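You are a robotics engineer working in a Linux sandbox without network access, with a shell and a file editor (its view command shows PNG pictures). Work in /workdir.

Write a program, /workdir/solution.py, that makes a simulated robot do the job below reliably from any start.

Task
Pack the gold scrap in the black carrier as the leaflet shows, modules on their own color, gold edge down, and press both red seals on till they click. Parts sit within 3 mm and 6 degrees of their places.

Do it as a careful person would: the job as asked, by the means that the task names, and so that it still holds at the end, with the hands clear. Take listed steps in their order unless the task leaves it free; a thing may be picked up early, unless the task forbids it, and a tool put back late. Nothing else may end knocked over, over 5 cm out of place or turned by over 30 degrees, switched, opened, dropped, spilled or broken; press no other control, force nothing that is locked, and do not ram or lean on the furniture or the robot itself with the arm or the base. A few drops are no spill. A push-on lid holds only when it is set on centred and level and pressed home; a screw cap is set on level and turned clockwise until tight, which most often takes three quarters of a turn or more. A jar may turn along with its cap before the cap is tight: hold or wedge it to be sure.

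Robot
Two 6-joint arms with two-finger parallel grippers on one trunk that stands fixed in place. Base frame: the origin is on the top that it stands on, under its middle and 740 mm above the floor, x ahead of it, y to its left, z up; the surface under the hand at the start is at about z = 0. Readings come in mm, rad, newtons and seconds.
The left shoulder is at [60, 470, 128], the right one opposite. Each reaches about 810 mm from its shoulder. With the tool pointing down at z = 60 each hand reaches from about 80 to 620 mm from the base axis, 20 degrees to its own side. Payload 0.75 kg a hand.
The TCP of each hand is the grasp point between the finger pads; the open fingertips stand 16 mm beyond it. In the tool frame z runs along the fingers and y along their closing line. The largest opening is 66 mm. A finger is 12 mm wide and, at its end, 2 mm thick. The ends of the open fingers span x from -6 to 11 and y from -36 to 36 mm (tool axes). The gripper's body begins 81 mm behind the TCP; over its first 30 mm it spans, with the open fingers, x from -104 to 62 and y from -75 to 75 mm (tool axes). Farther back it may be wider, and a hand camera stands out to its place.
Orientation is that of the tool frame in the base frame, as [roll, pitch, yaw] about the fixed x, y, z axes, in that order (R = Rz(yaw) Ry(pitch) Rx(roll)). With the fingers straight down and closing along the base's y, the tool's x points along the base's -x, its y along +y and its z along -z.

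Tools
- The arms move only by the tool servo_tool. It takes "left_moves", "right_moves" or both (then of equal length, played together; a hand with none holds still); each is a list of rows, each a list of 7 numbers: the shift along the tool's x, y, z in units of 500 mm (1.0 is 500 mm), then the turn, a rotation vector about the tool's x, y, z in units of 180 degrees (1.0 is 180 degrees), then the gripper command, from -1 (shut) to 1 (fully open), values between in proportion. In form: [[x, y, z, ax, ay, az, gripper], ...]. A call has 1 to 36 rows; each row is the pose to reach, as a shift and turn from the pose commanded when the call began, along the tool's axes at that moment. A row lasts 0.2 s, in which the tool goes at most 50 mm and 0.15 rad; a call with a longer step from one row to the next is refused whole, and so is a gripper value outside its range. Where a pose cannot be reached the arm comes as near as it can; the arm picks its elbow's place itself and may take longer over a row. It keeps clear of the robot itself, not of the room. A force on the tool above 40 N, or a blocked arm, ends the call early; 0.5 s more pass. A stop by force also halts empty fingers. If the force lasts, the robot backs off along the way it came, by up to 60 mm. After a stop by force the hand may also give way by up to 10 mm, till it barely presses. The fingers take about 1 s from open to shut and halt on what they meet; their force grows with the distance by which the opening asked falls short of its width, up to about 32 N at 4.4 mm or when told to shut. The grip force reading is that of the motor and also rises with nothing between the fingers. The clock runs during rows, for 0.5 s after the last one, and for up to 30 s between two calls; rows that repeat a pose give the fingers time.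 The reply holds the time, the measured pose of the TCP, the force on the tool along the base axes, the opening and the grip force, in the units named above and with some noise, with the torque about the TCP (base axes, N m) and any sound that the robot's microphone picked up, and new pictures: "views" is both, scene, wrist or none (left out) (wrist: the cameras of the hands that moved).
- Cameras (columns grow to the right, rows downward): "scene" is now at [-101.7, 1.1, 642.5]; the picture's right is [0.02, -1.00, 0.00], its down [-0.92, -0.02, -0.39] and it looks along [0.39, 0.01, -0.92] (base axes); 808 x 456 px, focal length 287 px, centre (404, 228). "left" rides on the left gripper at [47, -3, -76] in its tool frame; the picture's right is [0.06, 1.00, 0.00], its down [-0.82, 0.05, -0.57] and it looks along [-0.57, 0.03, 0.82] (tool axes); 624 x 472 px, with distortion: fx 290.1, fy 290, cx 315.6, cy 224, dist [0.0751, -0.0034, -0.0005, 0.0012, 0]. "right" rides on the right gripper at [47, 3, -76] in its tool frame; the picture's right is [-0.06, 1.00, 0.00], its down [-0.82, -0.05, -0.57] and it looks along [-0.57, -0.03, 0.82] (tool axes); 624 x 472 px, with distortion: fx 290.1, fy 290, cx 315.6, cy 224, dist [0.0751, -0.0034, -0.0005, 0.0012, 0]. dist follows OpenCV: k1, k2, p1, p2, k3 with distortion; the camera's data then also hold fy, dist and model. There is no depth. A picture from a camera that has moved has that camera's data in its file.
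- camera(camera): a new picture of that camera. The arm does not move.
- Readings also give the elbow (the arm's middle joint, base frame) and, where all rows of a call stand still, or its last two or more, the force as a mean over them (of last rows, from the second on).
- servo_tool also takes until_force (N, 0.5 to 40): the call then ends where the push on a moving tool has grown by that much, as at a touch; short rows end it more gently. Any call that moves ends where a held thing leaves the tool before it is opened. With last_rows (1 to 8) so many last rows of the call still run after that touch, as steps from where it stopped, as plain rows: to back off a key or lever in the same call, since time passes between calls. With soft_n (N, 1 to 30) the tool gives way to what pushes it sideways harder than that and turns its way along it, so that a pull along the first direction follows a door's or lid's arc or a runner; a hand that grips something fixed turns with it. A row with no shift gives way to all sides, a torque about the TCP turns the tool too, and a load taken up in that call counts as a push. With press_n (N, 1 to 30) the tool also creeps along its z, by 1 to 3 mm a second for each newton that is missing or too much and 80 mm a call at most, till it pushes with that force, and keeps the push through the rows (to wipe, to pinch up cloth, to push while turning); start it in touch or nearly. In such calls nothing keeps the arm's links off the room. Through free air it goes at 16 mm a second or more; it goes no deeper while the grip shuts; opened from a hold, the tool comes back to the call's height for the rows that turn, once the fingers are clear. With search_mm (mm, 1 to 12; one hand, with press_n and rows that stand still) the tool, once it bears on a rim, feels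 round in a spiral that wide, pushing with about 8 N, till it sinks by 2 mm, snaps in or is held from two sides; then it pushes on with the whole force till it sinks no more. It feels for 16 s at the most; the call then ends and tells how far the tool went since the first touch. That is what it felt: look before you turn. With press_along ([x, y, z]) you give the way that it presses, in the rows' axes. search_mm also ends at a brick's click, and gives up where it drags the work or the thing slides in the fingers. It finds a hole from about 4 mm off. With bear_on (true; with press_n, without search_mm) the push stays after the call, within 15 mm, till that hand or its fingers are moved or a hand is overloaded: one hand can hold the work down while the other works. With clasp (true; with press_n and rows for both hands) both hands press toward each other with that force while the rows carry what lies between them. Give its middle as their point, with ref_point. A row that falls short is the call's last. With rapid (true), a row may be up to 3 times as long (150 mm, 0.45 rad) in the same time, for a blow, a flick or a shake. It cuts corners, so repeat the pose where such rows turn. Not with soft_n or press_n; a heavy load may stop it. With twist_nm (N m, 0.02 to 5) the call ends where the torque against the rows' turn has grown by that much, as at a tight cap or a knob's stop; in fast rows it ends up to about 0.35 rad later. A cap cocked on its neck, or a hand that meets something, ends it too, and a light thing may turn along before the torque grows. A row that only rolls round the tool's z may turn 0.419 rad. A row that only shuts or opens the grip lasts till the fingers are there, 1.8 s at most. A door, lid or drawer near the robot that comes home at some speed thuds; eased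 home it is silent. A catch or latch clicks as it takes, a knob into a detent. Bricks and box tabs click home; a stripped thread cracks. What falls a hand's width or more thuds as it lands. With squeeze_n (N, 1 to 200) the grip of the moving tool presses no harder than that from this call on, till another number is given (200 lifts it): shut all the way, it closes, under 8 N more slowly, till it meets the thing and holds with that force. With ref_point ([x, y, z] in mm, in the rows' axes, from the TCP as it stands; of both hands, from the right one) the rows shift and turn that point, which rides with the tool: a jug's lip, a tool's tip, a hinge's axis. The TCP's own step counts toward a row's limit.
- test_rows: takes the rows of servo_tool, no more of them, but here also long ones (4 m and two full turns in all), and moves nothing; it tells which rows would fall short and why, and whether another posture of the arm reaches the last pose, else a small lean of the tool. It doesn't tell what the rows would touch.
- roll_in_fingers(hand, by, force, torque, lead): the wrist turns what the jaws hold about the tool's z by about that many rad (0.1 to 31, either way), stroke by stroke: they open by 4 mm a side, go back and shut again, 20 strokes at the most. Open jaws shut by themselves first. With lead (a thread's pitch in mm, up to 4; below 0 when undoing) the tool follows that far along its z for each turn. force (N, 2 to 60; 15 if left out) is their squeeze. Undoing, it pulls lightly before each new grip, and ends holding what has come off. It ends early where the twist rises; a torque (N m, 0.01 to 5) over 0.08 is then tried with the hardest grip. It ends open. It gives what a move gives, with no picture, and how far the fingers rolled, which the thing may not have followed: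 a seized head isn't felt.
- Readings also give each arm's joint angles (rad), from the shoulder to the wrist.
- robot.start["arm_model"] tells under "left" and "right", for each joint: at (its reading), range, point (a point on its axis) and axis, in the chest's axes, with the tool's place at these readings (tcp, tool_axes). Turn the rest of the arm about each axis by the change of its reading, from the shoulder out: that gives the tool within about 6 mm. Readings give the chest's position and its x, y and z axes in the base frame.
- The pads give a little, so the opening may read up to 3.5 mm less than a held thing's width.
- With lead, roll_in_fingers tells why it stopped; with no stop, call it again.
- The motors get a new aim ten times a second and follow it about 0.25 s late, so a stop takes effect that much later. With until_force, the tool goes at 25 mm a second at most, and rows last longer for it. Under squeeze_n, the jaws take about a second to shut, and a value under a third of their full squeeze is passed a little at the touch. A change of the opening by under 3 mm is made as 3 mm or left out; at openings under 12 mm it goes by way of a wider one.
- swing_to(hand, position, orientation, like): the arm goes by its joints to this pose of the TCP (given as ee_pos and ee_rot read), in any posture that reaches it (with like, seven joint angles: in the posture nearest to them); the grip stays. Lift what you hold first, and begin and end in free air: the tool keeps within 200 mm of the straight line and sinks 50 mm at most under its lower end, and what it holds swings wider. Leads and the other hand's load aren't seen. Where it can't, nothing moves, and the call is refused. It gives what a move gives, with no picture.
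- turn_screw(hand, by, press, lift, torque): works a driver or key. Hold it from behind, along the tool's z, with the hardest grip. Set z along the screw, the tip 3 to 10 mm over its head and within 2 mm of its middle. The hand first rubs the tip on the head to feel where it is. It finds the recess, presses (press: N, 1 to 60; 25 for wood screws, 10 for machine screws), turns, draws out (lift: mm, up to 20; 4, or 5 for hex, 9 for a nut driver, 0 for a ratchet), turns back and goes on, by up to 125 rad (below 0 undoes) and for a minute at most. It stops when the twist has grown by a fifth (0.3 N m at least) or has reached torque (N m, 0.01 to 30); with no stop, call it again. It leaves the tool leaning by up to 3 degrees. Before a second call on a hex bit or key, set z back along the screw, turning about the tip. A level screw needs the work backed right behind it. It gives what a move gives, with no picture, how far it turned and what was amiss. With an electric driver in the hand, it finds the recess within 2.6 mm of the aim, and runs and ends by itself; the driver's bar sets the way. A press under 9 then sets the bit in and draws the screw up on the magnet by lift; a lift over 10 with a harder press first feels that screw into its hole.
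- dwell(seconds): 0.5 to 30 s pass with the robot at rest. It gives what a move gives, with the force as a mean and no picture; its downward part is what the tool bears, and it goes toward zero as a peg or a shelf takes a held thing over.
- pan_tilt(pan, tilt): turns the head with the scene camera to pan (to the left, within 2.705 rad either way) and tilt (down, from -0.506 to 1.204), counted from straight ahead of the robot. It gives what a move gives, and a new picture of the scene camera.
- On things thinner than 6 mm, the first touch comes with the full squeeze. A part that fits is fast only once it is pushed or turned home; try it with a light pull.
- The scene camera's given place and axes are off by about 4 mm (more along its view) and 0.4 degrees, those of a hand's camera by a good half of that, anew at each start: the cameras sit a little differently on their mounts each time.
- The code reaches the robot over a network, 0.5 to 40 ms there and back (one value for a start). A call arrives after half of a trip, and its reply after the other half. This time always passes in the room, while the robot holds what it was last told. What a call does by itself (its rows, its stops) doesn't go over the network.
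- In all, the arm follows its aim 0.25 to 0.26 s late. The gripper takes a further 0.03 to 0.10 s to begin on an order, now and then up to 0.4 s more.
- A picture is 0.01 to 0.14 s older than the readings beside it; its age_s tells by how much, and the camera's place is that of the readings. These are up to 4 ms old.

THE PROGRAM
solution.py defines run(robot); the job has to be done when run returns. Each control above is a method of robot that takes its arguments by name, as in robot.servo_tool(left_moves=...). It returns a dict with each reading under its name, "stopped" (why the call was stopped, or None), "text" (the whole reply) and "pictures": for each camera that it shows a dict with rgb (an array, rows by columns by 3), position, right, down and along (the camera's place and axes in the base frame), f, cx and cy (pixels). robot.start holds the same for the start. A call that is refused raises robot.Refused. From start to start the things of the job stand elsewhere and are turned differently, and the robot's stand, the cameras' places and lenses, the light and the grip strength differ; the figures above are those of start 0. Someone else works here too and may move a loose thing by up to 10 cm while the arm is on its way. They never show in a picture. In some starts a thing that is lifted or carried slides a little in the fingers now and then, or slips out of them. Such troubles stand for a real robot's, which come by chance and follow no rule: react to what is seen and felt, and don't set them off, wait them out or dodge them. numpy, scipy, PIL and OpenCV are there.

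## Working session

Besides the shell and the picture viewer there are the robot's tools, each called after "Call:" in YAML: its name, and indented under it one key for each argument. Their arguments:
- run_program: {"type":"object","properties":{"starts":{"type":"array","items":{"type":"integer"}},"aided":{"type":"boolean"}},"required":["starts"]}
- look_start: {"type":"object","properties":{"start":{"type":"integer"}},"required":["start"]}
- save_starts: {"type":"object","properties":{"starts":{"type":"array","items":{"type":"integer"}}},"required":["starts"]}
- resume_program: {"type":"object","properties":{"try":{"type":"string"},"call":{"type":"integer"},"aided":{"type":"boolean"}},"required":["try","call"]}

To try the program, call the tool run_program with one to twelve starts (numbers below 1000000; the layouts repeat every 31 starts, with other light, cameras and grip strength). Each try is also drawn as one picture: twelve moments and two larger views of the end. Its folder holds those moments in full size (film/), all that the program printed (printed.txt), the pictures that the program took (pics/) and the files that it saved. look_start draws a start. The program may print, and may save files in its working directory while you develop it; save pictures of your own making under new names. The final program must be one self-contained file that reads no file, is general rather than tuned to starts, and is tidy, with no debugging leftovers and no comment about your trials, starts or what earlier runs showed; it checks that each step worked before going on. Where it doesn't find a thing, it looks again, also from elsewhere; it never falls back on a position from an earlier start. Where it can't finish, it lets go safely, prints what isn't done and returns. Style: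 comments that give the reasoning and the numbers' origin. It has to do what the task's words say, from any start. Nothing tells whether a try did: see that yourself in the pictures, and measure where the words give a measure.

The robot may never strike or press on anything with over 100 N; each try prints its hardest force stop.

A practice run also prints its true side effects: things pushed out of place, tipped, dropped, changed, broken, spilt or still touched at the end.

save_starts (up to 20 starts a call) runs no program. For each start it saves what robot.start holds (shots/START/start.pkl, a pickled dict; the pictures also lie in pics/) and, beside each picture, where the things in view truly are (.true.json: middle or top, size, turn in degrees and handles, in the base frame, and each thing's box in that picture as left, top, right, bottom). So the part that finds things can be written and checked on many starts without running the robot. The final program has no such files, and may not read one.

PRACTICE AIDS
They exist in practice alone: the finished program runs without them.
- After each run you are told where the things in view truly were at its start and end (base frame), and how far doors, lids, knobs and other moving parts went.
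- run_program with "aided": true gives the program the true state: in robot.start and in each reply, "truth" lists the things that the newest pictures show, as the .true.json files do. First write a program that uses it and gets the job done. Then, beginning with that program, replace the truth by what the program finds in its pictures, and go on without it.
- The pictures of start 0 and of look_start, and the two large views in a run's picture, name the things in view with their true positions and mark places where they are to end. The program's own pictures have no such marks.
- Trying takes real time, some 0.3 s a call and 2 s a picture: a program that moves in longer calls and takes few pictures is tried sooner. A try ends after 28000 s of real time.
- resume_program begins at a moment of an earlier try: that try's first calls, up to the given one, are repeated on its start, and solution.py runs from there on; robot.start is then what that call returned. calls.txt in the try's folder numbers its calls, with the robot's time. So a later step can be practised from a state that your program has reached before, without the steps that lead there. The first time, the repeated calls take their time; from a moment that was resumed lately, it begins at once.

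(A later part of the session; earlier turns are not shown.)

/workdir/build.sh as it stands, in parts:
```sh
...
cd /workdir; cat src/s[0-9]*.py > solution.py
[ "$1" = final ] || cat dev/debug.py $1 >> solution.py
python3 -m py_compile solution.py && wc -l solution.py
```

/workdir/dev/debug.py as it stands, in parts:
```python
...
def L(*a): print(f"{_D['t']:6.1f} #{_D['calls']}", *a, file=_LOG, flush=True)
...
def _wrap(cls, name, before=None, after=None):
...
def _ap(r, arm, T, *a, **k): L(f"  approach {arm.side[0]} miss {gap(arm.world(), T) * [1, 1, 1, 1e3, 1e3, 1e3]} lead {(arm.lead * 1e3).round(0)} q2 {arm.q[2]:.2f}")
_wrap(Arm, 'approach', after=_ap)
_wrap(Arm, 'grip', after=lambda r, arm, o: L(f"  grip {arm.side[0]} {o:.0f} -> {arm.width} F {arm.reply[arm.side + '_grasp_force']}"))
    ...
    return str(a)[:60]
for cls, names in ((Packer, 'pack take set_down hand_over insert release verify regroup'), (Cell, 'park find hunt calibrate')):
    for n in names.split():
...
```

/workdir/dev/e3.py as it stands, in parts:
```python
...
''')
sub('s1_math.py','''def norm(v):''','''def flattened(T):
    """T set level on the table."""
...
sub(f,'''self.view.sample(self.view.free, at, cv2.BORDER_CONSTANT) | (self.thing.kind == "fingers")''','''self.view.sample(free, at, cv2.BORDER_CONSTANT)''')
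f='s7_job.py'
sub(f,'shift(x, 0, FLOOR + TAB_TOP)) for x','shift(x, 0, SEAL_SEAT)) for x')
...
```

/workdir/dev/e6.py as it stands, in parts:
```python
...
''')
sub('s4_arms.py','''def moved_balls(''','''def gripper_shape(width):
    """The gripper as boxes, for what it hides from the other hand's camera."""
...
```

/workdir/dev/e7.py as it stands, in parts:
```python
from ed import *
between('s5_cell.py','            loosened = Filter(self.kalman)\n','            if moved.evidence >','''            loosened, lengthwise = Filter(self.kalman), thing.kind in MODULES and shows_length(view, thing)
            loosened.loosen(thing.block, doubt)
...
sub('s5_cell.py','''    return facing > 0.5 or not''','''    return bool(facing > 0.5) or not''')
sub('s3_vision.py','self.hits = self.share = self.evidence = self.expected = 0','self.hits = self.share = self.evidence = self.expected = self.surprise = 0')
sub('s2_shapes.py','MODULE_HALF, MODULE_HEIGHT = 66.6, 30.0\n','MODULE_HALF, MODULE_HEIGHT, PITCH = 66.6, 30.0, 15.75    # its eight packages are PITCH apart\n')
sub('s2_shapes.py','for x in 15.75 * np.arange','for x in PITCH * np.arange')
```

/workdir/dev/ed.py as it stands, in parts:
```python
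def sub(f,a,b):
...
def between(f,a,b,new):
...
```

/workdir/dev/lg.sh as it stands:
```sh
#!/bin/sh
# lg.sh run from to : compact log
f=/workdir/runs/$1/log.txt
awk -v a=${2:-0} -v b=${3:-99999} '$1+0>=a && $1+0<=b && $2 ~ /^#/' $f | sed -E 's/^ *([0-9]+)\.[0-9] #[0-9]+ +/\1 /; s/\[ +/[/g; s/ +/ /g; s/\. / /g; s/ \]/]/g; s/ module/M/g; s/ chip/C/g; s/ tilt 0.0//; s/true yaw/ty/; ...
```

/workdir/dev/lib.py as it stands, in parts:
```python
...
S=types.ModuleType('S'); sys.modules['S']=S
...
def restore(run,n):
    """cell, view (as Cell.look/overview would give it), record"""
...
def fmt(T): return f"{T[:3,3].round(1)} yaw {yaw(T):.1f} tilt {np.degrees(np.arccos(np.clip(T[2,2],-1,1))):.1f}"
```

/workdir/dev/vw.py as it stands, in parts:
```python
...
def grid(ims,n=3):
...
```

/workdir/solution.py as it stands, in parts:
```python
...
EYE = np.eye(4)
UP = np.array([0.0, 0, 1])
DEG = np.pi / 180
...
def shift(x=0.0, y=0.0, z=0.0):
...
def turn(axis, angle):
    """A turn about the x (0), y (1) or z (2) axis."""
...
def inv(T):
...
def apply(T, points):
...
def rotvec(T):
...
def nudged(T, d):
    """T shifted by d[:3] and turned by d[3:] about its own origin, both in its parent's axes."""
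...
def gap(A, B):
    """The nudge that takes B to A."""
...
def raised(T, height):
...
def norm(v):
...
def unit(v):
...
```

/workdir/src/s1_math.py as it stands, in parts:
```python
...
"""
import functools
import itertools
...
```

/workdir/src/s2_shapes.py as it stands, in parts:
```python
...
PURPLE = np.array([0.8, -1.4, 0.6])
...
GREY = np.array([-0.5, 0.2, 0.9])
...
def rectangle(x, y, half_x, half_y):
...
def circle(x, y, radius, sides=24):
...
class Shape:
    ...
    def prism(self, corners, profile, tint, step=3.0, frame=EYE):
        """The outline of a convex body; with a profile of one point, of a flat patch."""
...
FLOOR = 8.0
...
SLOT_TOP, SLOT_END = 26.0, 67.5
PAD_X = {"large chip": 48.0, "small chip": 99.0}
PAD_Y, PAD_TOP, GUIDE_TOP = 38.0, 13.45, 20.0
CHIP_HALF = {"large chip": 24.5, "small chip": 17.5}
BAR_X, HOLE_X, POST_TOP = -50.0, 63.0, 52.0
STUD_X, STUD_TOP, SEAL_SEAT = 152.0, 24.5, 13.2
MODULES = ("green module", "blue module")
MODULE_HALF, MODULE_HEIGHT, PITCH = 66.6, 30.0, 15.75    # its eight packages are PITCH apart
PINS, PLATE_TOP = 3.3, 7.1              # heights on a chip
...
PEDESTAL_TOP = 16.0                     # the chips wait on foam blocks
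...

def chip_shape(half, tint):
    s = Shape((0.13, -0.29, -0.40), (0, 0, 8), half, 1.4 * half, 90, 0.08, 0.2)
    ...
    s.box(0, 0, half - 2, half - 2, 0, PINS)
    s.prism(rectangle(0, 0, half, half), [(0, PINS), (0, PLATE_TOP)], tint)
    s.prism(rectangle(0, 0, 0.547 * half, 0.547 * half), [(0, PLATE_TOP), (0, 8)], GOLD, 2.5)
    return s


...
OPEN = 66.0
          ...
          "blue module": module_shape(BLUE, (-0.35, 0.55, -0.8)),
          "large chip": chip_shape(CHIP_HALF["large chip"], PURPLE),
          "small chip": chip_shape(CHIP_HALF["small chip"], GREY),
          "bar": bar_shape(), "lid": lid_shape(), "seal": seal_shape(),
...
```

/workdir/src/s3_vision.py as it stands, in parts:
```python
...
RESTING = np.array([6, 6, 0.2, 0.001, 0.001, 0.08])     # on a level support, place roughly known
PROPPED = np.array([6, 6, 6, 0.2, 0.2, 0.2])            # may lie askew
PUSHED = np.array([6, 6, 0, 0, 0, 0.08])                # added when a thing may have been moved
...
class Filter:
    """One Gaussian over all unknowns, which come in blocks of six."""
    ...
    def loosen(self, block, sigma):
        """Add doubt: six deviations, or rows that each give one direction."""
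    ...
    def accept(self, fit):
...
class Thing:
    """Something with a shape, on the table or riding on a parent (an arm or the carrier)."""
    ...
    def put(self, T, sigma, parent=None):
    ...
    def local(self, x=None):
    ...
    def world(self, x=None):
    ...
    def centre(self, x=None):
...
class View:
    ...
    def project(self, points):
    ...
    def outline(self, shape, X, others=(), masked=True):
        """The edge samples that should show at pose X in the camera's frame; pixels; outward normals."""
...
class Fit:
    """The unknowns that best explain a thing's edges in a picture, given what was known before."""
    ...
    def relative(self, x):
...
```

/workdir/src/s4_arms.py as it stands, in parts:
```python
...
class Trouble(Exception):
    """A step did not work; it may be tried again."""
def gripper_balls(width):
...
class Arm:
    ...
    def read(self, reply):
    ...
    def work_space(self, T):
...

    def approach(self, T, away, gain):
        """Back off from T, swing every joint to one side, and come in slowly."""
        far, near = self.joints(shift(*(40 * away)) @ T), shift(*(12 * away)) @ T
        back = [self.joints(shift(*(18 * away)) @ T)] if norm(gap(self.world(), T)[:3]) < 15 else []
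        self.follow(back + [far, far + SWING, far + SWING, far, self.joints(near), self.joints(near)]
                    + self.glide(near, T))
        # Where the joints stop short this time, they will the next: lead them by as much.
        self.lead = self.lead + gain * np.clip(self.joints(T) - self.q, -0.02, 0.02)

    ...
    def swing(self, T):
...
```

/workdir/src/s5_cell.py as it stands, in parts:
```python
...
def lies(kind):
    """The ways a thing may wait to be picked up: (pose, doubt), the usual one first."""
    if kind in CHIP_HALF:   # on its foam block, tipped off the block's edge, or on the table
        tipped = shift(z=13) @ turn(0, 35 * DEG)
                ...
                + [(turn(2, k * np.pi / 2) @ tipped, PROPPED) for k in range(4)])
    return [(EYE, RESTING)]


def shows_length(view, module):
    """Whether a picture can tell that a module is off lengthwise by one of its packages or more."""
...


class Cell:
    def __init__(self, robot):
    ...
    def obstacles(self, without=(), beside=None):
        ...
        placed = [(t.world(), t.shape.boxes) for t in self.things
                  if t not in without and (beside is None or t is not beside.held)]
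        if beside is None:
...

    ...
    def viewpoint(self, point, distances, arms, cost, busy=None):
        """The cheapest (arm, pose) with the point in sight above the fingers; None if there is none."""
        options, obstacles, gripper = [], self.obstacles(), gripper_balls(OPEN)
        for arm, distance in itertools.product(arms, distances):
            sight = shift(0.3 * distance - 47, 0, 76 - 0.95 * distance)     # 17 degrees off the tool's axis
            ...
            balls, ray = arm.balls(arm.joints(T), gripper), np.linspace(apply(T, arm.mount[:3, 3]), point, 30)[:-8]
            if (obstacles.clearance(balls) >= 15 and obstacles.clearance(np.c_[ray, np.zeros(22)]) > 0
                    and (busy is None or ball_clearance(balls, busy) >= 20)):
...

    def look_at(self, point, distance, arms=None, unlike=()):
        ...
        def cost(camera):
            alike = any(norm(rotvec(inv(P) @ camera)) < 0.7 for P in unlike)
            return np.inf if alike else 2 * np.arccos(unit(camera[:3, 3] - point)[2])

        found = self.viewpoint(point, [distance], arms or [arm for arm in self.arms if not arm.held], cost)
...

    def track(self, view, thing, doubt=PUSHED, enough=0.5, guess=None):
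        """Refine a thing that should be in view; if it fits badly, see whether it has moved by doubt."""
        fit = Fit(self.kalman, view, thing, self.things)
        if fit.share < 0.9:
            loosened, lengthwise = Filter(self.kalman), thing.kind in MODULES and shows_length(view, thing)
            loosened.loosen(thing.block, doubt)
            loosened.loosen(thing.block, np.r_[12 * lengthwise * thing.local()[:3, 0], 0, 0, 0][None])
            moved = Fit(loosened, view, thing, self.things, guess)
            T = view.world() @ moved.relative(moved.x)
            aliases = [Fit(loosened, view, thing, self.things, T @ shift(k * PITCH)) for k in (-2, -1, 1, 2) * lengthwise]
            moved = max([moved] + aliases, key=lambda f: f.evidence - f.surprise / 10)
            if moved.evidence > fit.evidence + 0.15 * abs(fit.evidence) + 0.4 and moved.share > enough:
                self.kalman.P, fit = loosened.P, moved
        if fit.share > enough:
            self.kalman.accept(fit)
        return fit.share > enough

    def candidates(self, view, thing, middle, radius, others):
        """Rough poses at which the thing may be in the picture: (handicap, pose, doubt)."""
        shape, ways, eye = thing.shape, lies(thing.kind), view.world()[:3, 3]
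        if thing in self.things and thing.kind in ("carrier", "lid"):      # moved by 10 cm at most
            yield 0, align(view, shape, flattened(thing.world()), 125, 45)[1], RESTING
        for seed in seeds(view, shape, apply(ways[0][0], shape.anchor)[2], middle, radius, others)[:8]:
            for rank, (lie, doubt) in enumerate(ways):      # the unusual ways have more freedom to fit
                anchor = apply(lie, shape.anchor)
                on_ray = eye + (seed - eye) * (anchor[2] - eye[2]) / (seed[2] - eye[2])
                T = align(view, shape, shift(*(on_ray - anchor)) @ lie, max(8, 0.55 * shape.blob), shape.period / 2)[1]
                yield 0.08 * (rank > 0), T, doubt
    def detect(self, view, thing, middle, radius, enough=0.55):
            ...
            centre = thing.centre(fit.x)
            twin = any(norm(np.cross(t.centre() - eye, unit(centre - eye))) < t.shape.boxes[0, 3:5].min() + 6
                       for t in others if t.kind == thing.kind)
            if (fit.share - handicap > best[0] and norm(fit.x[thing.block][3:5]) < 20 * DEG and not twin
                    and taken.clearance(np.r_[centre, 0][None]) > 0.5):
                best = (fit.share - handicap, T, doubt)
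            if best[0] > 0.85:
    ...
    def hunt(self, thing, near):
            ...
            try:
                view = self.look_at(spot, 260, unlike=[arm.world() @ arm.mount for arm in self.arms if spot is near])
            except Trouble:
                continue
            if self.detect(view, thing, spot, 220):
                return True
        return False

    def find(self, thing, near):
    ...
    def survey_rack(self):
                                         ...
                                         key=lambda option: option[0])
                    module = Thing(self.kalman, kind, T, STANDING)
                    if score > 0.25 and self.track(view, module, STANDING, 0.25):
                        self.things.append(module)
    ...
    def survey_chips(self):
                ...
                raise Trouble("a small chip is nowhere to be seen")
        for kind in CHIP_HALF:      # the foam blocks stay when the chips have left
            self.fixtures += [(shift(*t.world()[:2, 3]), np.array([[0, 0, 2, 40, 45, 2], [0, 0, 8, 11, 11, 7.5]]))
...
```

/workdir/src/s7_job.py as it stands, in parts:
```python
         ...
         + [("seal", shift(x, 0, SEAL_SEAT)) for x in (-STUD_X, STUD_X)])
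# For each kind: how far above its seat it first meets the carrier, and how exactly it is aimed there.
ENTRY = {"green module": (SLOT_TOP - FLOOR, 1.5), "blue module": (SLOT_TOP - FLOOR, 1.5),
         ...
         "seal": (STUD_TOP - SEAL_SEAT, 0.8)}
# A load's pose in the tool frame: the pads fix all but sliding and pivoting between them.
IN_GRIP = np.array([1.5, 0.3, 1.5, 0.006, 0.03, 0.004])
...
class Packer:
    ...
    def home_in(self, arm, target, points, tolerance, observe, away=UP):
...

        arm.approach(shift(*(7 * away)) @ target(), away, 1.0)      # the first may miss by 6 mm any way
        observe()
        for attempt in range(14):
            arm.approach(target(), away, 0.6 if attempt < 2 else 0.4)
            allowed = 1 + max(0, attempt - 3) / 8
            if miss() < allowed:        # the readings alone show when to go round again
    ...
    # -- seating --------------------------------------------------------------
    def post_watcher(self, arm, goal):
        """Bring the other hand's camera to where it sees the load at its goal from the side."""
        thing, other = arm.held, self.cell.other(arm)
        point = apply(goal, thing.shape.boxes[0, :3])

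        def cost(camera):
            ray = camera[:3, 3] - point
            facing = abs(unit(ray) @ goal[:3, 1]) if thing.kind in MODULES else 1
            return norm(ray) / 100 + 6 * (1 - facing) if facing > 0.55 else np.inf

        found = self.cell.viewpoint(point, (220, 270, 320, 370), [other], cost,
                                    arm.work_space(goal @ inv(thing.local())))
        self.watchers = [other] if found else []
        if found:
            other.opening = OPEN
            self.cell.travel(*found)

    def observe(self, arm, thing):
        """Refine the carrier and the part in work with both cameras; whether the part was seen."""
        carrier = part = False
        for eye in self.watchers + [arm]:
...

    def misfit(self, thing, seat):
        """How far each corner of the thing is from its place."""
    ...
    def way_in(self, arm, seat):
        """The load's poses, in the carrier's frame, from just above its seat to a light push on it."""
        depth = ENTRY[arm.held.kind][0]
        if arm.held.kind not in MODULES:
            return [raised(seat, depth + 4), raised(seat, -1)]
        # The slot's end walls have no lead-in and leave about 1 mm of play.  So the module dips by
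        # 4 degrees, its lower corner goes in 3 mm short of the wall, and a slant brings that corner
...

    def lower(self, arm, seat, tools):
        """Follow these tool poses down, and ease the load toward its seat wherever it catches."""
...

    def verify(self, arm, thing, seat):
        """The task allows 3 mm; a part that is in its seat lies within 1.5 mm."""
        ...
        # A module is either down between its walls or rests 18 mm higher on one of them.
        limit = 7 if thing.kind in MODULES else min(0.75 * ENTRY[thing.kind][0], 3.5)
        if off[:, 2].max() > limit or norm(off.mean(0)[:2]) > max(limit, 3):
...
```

```bash
cd /workdir/dev; cat > e8.py <<'E'
from ed import *
# --- tracking: aliases only when the face shows
between('s5_cell.py','def shows_length','class Cell:','')
between('s5_cell.py','    def track(self','    def candidates(','''    def track(self, view, thing, doubt=PUSHED, enough=0.5, guess=None):
        """Refine a thing from a picture: whether it was seen, or None if it is out of sight."""
        fit = Fit(self.kalman, view, thing, self.things)
        if fit.share < 0.9:
            loosened, moved = self.refit(view, thing, doubt, guess)
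            if moved.evidence > fit.evidence + 0.15 * abs(fit.evidence) + 0.4 and moved.share > enough:
                self.kalman.P, fit = loosened.P, moved
        if fit.share > enough:
            self.kalman.accept(fit)
        return None if fit.expected < 12 else fit.share > enough

    def refit(self, view, thing, doubt, guess):
        """The filter and the fit on the assumption that the thing has moved by about doubt."""
        loosened, aliases = Filter(self.kalman), []
        loosened.loosen(thing.block, doubt)
        if thing.kind in MODULES:
            facing = abs(unit(view.world()[:3, 3] - thing.centre()) @ thing.world()[:3, 1]) > 0.5
            if facing or not isinstance(thing.parent, Arm):     # edge on, the fingers hide a held one's end
                loosened.loosen(thing.block, np.r_[12 * thing.local()[:3, 0], 0, 0, 0][None])
            if facing:      # the row of packages also fits when it is shifted by one or two
                aliases = [shift(k * PITCH) for k in (-2, -1, 1, 2)]
        fits = [Fit(loosened, view, thing, self.things, guess)]
        T = view.world() @ fits[0].relative(fits[0].x)
        fits += [Fit(loosened, view, thing, self.things, T @ alias) for alias in aliases]
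        return loosened, max(fits, key=lambda fit: fit.evidence - fit.surprise / 10)

''')
# --- detection
between('s5_cell.py','    if kind in CHIP_HALF:   # on its','    return [(EYE, RESTING)]','''    if kind in CHIP_HALF:   # level on its foam block or on something else, or tipped off the block's edge
        tipped = shift(z=13) @ turn(0, 35 * DEG)
        return [(shift(z=PEDESTAL_TOP), LEVEL)] + [(turn(2, k * np.pi / 2) @ tipped, PROPPED) for k in range(4)]
''')
sub('s3_vision.py','''PROPPED = ''','''LEVEL = np.array([8, 8, 8, 0.005, 0.005, 0.08])         # the same at an unknown height
PROPPED = ''')
sub('s5_cell.py','''            twin = any(norm(np.cross(t.centre() - eye, unit(centre - eye))) < t.shape.boxes[0, 3:5].min() + 6
                       for t in others if t.kind == thing.kind)
            if (fit.share - handicap > best[0] and''','''            twin = any(norm(np.cross(t.centre() - eye, unit(centre - eye))) < t.shape.boxes[0, 3:5].min() + 6
                       for t in others if t.shape.colour == thing.shape.colour)
            whole = len(view.outline(thing.shape, fit.relative(fit.x), masked=False)[0])
            merit = min(fit.share, fit.hits / (0.6 * whole + 3)) - handicap     # most of it must show
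            if (merit > best[0] and''')
sub('s5_cell.py','best = (fit.share - handicap, T, doubt)','best = (merit, T, doubt)')
sub('s5_cell.py','''            alike = any(norm(rotvec(inv(P) @ camera)) < 0.7 for P in unlike)
''','''            alike = any(norm(rotvec(inv(P) @ camera)) < 0.7
                        or norm(unit(P[:3, 3] - point) - unit(camera[:3, 3] - point)) < 0.35 for P in unlike)
''')
sub('s5_cell.py','''            if self.detect(view, thing, spot, 220):
                return True
        return False
''','''            if self.detect(view, thing, spot, 220) and self.confirm(thing, view):
                return True
        return False

    def confirm(self, thing, view):
        """One picture may deceive and leaves the height in doubt; one from another side settles both."""
        thing.lost = not self.track(self.look_at(thing.centre(), 200, unlike=[view.world()]), thing, PUSHED, 0.55)
        return not thing.lost
''')
sub('s5_cell.py','''        for kind in CHIP_HALF:      # the foam''','''        for chip in self.all("large chip"):
            self.track(self.look_at(chip.centre(), 200), chip)
        for kind in CHIP_HALF:      # the foam''')
sub('s5_cell.py','''                    module = Thing(self.kalman, kind, T, STANDING)
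''','''                    T = T @ shift(-(inv(rack.world()) @ T)[0, 3])       # it stands in the rack's middle
                    module = Thing(self.kalman, kind, T, STANDING)
''')
# --- arm
sub('s4_arms.py','''    def approach(self, T, away, gain):
        """Back off from T, swing every joint to one side, and come in slowly."""
''','''    def approach(self, T, away, onward=()):
        """Back off from T, swing every joint to one side, come in slowly and go on along a joint path."""
''')
sub('s4_arms.py','''                    + self.glide(near, T))
        # Where the joints stop short this time, they will the next: lead them by as much.
''','''                    + self.glide(near, T) + list(onward))

    def learn(self, T, gain):
        """Where the joints stop short of T this time, they will the next: lead them by as much."""
''')
sub('s7_job.py','''        arm.approach(shift(*(7 * away)) @ target(), away, 1.0)      # the first may miss by 6 mm any way
        observe()
        for attempt in range(14):
            arm.approach(target(), away, 0.6 if attempt < 2 else 0.4)
''','''        first = shift(*(7 * away)) @ target()       # the first may miss by 6 mm any way
        arm.approach(first, away)
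        arm.learn(first, 1.0)
        observe()
        for attempt in range(14):
            arm.approach(target(), away)
            arm.learn(target(), 0.6 if attempt < 2 else 0.4)
''')
between('s7_job.py','# For each kind: how far','# A load\'s pose','''# How far above its seat each kind first meets the carrier.
ENTRY = {"green module": SLOT_TOP - FLOOR, "blue module": SLOT_TOP - FLOOR,
         "large chip": GUIDE_TOP - PAD_TOP, "small chip": GUIDE_TOP - PAD_TOP,
         "bar": POST_TOP - FLOOR - MODULE_HEIGHT, "lid": STUD_TOP - FLOOR, "seal": STUD_TOP - SEAL_SEAT}
''')
sub('s2_shapes.py','38.0, 13.45, 20.0','38.0, 13.45, 19.0')
between('s7_job.py','    def post_watcher','    def observe(','''    def post_watcher(self, arm, goal):
        """Bring the other hand's camera to where it sees the load at its goal from the side."""
        thing, other = arm.held, self.cell.other(arm)
        points = apply(goal, thing.shape.boxes[-2:, :3] if thing.kind == "lid" else thing.shape.boxes[:1, :3])
        self.watchers = []
        for point in sorted(points, key=lambda point: norm(point - other.shoulder)):      # the lid: one of its tabs
            def cost(camera):
                ray = camera[:3, 3] - point
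                facing = abs(unit(ray) @ goal[:3, 1]) if thing.kind in MODULES else 1
                return norm(ray) / 100 + 6 * (1 - facing) if facing > 0.55 else np.inf

            found = self.cell.viewpoint(point, (220, 270, 320, 370), [other], cost,
                                        arm.work_space(goal @ inv(thing.local())))
            if found:
                other.opening = OPEN
                self.cell.travel(*found)
                self.watchers = [other]
                return

''')
sub('s5_cell.py','''        options, obstacles, gripper = [], self.obstacles(), gripper_balls(OPEN)
''','''        options, gripper = [], gripper_balls(OPEN)
        obstacles, screens = self.obstacles(), self.obstacles(without=[arm.held for arm in self.arms])
''')
sub('s5_cell.py','obstacles.clearance(np.c_[ray,','screens.clearance(np.c_[ray,')
between('s7_job.py','        carrier = part = False','    def misfit(','''        carrier, part = [], False
        for eye in self.watchers + [arm]:
            view = self.cell.look(eye)
            carrier.append(self.cell.track(view, self.cell.carrier, PUSHED, 0.4))
            if not arm.held:
                part = self.cell.track(view, thing, ASKEW, 0.35) or part
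            elif eye is not arm or thing.kind not in MODULES:
                part = self.check_load(arm, view) or part
        if False in carrier and True not in carrier:
            self.cell.carrier.lost = True
            raise Trouble("the carrier is not where it was")
        return part

''')
sub('s7_job.py','''        depth = ENTRY[arm.held.kind][0]
        if arm.held.kind not in MODULES:
            return [raised(seat, depth + 4), raised(seat, -1)]
''','''        depth = ENTRY[arm.held.kind]
        if arm.held.kind not in MODULES:
            return [raised(seat, depth + 4), raised(seat, 3 if arm.held.kind == "seal" else -1)]
''')
between('s7_job.py','    def lower(self','    def verify(','''    def lower(self, arm, seat):
        """Bring the load down into its seat.

        The hand scatters by about 1 mm, as much as the seats' play, and its joints' slack swallows any
        small correction.  So a load that lands on a rim is lifted and brought down anew.
        """
        thing, carrier, way = arm.held, self.cell.carrier, self.way_in(arm, seat)

        def tool(T):
            return carrier.world() @ T @ inv(thing.local())

        self.cell.make_room(arm, tool(seat))
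        self.cell.travel(arm, raised(tool(way[0]), 42))
        self.post_watcher(arm, carrier.world() @ seat)
        self.observe(arm, thing)
        away = carrier.world()[:3, :3] @ unit(gap(way[0], way[1])[:3])
        self.home_in(arm, lambda: tool(way[0]), apply(thing.local(), footprint(thing)), 1.5,
                     lambda: self.observe(arm, thing), away)
        for attempt in range(1 if thing.kind in MODULES else 12):
            down = [q for a, b in zip(way, way[1:]) for q in arm.glide(tool(a), tool(b))]
            if attempt:
                arm.approach(tool(way[0]), away, down)
            else:
                arm.follow(down)
            self.kalman.loosen(carrier.block, JOSTLED)
            self.observe(arm, thing)
            off = self.misfit(thing, seat)
            if off[:, 2].max() < 0.6 * ENTRY[thing.kind] or thing.kind == "seal" and norm(off[0, :2]) < 1.2:
                return      # it is in its guides, and drops the rest of the way when let go
            miss = gap(carrier.world() @ seat, thing.world()) * [1, 1, 0, 0, 0, 1]
            arm.learn(nudged(thing.world(), miss) @ inv(thing.local()), 0.5)
            arm.back_off(UP, 30)
        raise Trouble(f"the {thing.kind} does not go down into its place")

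    def insert(self, arm, seat):
        thing = arm.held
        self.lower(arm, seat)
        if thing.kind == "seal":
            thing.clicked = arm.press_down(SEAL_FORCE)
        self.release(arm)
        if thing.kind == "seal":
            arm.swing(arm.aim)          # pressing has shifted the robot's aim by an unknown amount
        self.kalman.loosen(self.cell.carrier.block, JOSTLED)
        thing.put(seat, LET_GO, self.cell.carrier)
        self.verify(arm, thing, seat)

''')
sub('s7_job.py','min(0.75 * ENTRY[thing.kind][0], 3.5)','3.5')
s=open('debug.py').read()
s=s.replace("_wrap(Arm, 'approach', after=_ap)","_wrap(Arm, 'learn', before=lambda s, *a: _ap(None, s, *a))\n_wrap(Arm, 'approach', before=lambda s, T, away, on=(): L('  approach-try') if len(on) else None)")
s=s.replace("Cell, 'park find hunt calibrate'","Cell, 'park find hunt calibrate confirm'")
open('debug.py','w').write(s)
E
python3 e8.py; cd ..; grep -n "evidence\|ENTRY\[" src/s[57]*.py | cut -c1-140; grep -n "PROPPED" src/*.py | cut -c1-120; ./build.sh; python3 -m pyflakes solution.py 2>/dev/null | head
```

```text
src/s5_cell.py:167:            if moved.evidence > fit.evidence + 0.15 * abs(fit.evidence) + 0.4 and moved.share > enough:
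src/s5_cell.py:186:        return loosened, max(fits, key=lambda fit: fit.evidence - fit.surprise / 10)
src/s7_job.py:187:        depth = ENTRY[arm.held.kind]
src/s7_job.py:224:            if off[:, 2].max() < 0.6 * ENTRY[thing.kind] or thing.kind == "seal" and norm(off[0, :2]) < 1.2:
src/s3_vision.py:7:PROPPED = np.array([6, 6, 6, 0.2, 0.2, 0.2])            # may lie askew
src/s5_cell.py:14:        return [(shift(z=PEDESTAL_TOP), LEVEL)] + [(turn(2, k * np.pi / 2) @ tipped, PROPPED) for k in
src/s7_job.py:66:            thing.put(thing.world(), PROPPED)
1813 solution.py
```

```bash
cd /workdir/dev; cat > e9.py <<'E'
from ed import *
sub('s5_cell.py','''                  if t not in without and (beside is None or t is not beside.held)]''','''                  if t not in without and (beside is None or t is not beside.held) and (t is self.carrier or not t.lost)]''')
between('s5_cell.py','''            try:
                view = self.look_at(spot, 260''','    def confirm(','''            with contextlib.suppress(Trouble):      # some spots are out of both cameras' reach
                view = self.look_at(spot, 260, unlike=[arm.world() @ arm.mount for arm in self.arms if spot is near])
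                if self.detect(view, thing, spot, 220) and self.confirm(thing, view):
                    return True
        return False

''')
sub('s1_math.py','import functools','import contextlib\nimport functools')
E
python3 e9.py; cat t1b.py | head -30; cat > t18.py <<'E'
from lib import *
import sys
for a in sys.argv[2:]:
    run,n=a.split(':'); c,v,d=restore(run,int(n)); kind=sys.argv[1].replace('_',' ')
    mid=v.world()[:3,3]+v.world()[:3,2]*260; mid[2]=0
    for i in range(2):
        th=S.Thing(c.kalman,kind,S.EYE); t0=time.time()
        ok=c.detect(v,th,mid,220); print(a,ok,fmt(th.world()),np.sqrt(np.diag(c.kalman.P)[th.block]),round(time.time()-t0,1))
        if not ok: break
E
python3 t18.py small_chip 016_start13:8 016_start1:8 016_start8:7 016_start8:10 016_start21:7; python3 t1b.py 0 7 25 2>&1 | tail -30 | cut -c1-200
```

```text
"""Cell.detect on the start pictures (arms not parked, so some things are hidden)"""
from lib import *
class Fake: pass
for s in map(int,sys.argv[1:]):
    d,truth=shot(s); r=Fake(); r.start=d; c=S.Cell(r); p=d['pictures']['scene']; C=campose(p)
    v=S.View(p,lambda x=None:C@S.nudged(S.EYE,(c.kalman.x if x is None else x)[c.head_error]),c.head_error); line=f'{s}'; t0=time.time()
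    for kind in ("carrier", "leaflet", "rack", "lid", "bar", "seal", "seal","large chip","large chip"):
        th=S.Thing(c.kalman,kind,S.EYE)
        if not c.detect(v,th,S.TABLE_MIDDLE,720,.45): line+=f' {kind}:-'; continue
        tr=[o['centre'] for o in truth if NAMES.get(o['name'],'?') in kind]
        if kind=='rack': tr=[np.mean([o['centre'] for o in truth if 'module' in o['name']],0)]
        e=min([np.hypot(*(S.apply(th.world(),[96.5*(kind=='leaflet'),0,0])[:2]-o[:2])) for o in tr]+[999])
        if e>7: line+=f' {kind}:e{e:.0f}'
    print(line,f'{time.time()-t0:.0f}s',end='; ',flush=True)
016_start13:8 True [ 430.7 -485.9   14.1] yaw 1.9 tilt 0.0 [2.03 2.68 2.75 0.   0.   0.02] 1.3
016_start13:8 False [0. 0. 0.] yaw 0.0 tilt 0.0 [6.   6.   0.2  0.   0.   0.08] 1.1
016_start1:8 True [ 384.6 -230.6    8.5] yaw 7.8 tilt 0.0 [1.75 1.76 1.91 0.   0.   0.01] 1.3
016_start1:8 False [0. 0. 0.] yaw 0.0 tilt 0.0 [6.   6.   0.2  0.   0.   0.08] 1.2
016_start8:7 True [ 434.  -379.7    7.6] yaw 11.9 tilt 0.0 [1.94 1.78 2.02 0.   0.   0.01] 1.2
016_start8:7 False [0. 0. 0.] yaw 0.0 tilt 0.0 [6.   6.   0.2  0.   0.   0.08] 1.1
016_start8:10 True [ 424.4 -230.6    5. ] yaw 0.5 tilt 0.0 [2.04 2.17 2.65 0.   0.   0.02] 0.9
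016_start8:10 False [0. 0. 0.] yaw 0.0 tilt 0.0 [6.   6.   0.2  0.   0.   0.08] 0.8
016_start21:7 True [ 426.4 -261.4   12.8] yaw 4.2 tilt 37.2 [1.77 1.63 2.1  0.03 0.04 0.02] 0.6
016_start21:7 False [0. 0. 0.] yaw 0.0 tilt 0.0 [6.   6.   0.2  0.   0.   0.08] 1.1
0 carrier:e9 leaflet:e12 rack:e11 lid:e9 bar:e9 seal:e9 seal:e9 large chip:e11 large chip:e7 8s; 7 large chip:e9 large chip:e8 6s; 25 leaflet:e999 5s; 
```

```bash
cd /workdir/dev; cat > t19.py <<'E'
from lib import *
import sys
IM=[]
for a in sys.argv[1:]:
    run,n=a.split(':'); c,v,d=restore(run,int(n)); kind='small chip'
    held=[x.held for x in c.arms if x.held]
    if held:
        th=held[0]; c.track(v,c.carrier); c.track(v,th,S.SLID,0.2)
    else:
        mid=v.world()[:3,3]+v.world()[:3,2]*260; mid[2]=0
        S.LEVEL[2]=0.1
        th=S.Thing(c.kalman,kind,S.EYE); c.detect(v,th,mid,220,0.4)
    u=v.project(S.apply(S.inv(v.world()),th.centre())); k=6; r=40
    im=np.ascontiguousarray(v.rgb[:,:,::-1]); im=cv2.getRectSubPix(im,(2*r,2*r),(round(u[0])+.5,round(u[1])+.5)); im=np.clip(255*(im/np.percentile(im,98))**0.7,0,255).astype('uint8')
    im=cv2.resize(im,None,fx=k/1.5,fy=k/1.5,interpolation=cv2.INTER_CUBIC); k/=1.5
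    rows,uv,nn=v.outline(th.shape,S.inv(v.world())@th.world(),[(S.inv(v.world())@o.world(),o.shape.boxes) for o in v.hands])
    for p in uv: cv2.circle(im,tuple(int(round(x)) for x in (p-np.round(u)+r-.5)*k-.5+0),1,(0,0,255),-1)
    IM.append(im)
cv2.imwrite('/workdir/v/a.png',grid(IM,3))
E
./lg.sh 016_start21 926 927 | grep look;./lg.sh 016_start21 1443 1444 | grep look;  python3 t19.py 016_start1:8 016_start8:7 016_start8:10 016_start21:$(./lg.sh 016_start21 926 927 | grep look | head -1 | cut -d' ' -f3) 016_start21:$(./lg.sh 016_start21 1443 1444 | grep look | head -1 | cut -d' ' -f3) 016_start21:$(./lg.sh 016_start21 1419 1420 | grep look | head -1 | cut -d' ' -f3)
```

```text
926 look 173 left
926 look 174 right
1443 look 295 left
1443 look 296 right
```

View /workdir/v/a.png

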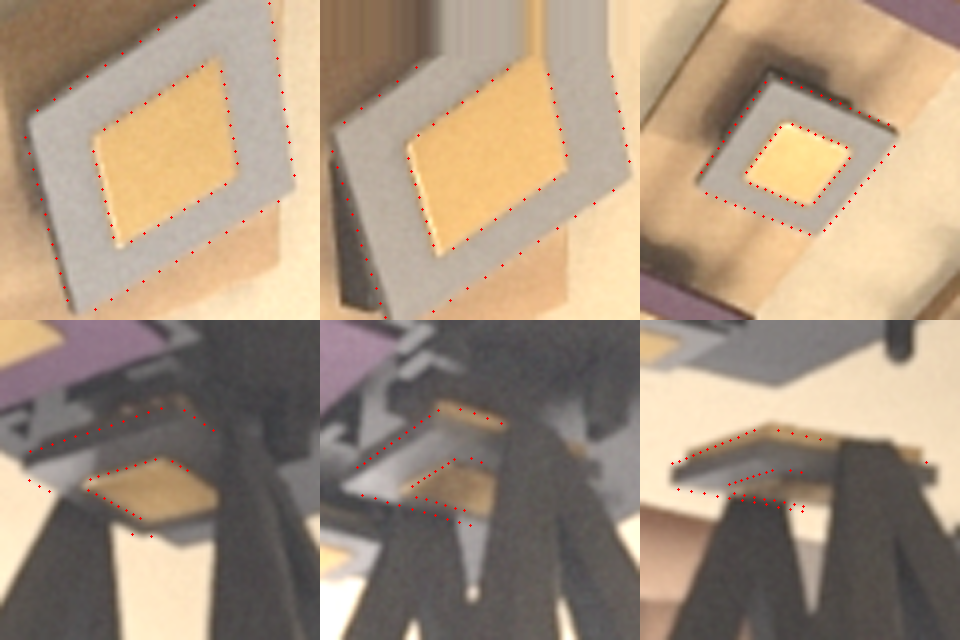

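```bash
cd /workdir/dev; cat > e10.py <<'E'
from ed import *
sub('s2_shapes.py','''def chip_shape(half, tint):''','''def chip_shape(half, tint, profile):''')
sub('s2_shapes.py','''[(0, PINS), (0, PLATE_TOP)], tint)
    s.prism(rectangle(0, 0, 0.547''','''profile, tint)
    s.prism(rectangle(0, 0, 0.547''')
sub('s2_shapes.py','''["large chip"], PURPLE),''','''["large chip"], PURPLE, [(0, PINS), (0, PLATE_TOP)]),''')
sub('s2_shapes.py','''["small chip"], GREY),''','''["small chip"], GREY, [(0, PLATE_TOP)]),    # its sides look black''')
sub('s5_cell.py','''        thing.lost = not self.track(self.look_at''','''        self.kalman.loosen(thing.block, np.r_[5 * unit(thing.centre() - view.world()[:3, 3]), 0, 0, 0][None])
        thing.lost = not self.track(self.look_at''')
sub('s7_job.py','''        self.watchers = []
        for point in sorted(''','''        self.watchers = []
        if thing.kind in CHIP_HALF:     # its own hand's camera sees a chip well; from the side it is dark on dark
            return
        for point in sorted(''')
E
python3 e10.py; python3 t18.py small_chip 016_start13:8 016_start1:8 016_start8:7 016_start8:10 016_start21:7 | grep True; cd ..; ./build.sh
```

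```text
016_start13:8 True [ 430.5 -484.1   15.3] yaw 1.1 tilt 0.0 [2.02 2.48 2.6  0.   0.   0.02] 1.3
016_start1:8 True [ 386.2 -228.2   13.6] yaw 8.1 tilt 0.0 [1.73 1.7  1.88 0.   0.   0.01] 0.2
016_start8:7 True [ 435.5 -376.7   13.3] yaw 11.6 tilt 0.0 [1.92 1.73 2.   0.   0.   0.01] 1.2
016_start8:10 True [ 429.6 -235.8   13.4] yaw 0.3 tilt 0.0 [1.97 2.1  2.52 0.   0.   0.02] 0.9
016_start21:7 True [ 426.1 -261.7   14.3] yaw 5.0 tilt 33.9 [1.78 1.63 2.26 0.03 0.05 0.02] 0.6
1815 solution.py
```

```bash
cd /workdir && ls && wc -l src/*.py solution.py && cat build.sh && ls dev
```

```text
__pycache__
build.sh
dev
layouts.txt
pics
runs
shots
solution.py
src
src_013
start0
v
   118 src/s1_math.py
   254 src/s2_shapes.py
   352 src/s3_vision.py
   214 src/s4_arms.py
   319 src/s5_cell.py
   138 src/s6_plan.py
   329 src/s7_job.py
  1815 solution.py
  3539 total
#!/bin/sh
cd /workdir; cat src/s[0-9]*.py > solution.py
[ "$1" = final ] || cat dev/debug.py $1 >> solution.py
python3 -m py_compile solution.py && wc -l solution.py
base.py
car.pkl
car1.py
car2.py
car3.py
col.py
debug.py
e1.py
e10.py
e2.py
e3.py
e4.py
e5.py
e6.py
e7.py
e8.py
e9.py
ed.py
fing.py
fit0.py
fr.py
fr2.py
fr3.py
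fr4.py
fr5.py
geo.py
geo2.py
geo3.py
k1.py
kin.py
leaf.py
lg.sh
lib.py
m2.py
m3.py
mounts.pkl
ov.py
t.py
t1.py
t10.py
t11.py
t12.py
t13.py
t14.py
t15.py
t16.py
t17.py
t18.py
t19.py
t1b.py
t2.py
t3.py
t4.py
t5.py
t6.py
t7.py
t8.py
t9.py
vw.py
z1.py
```

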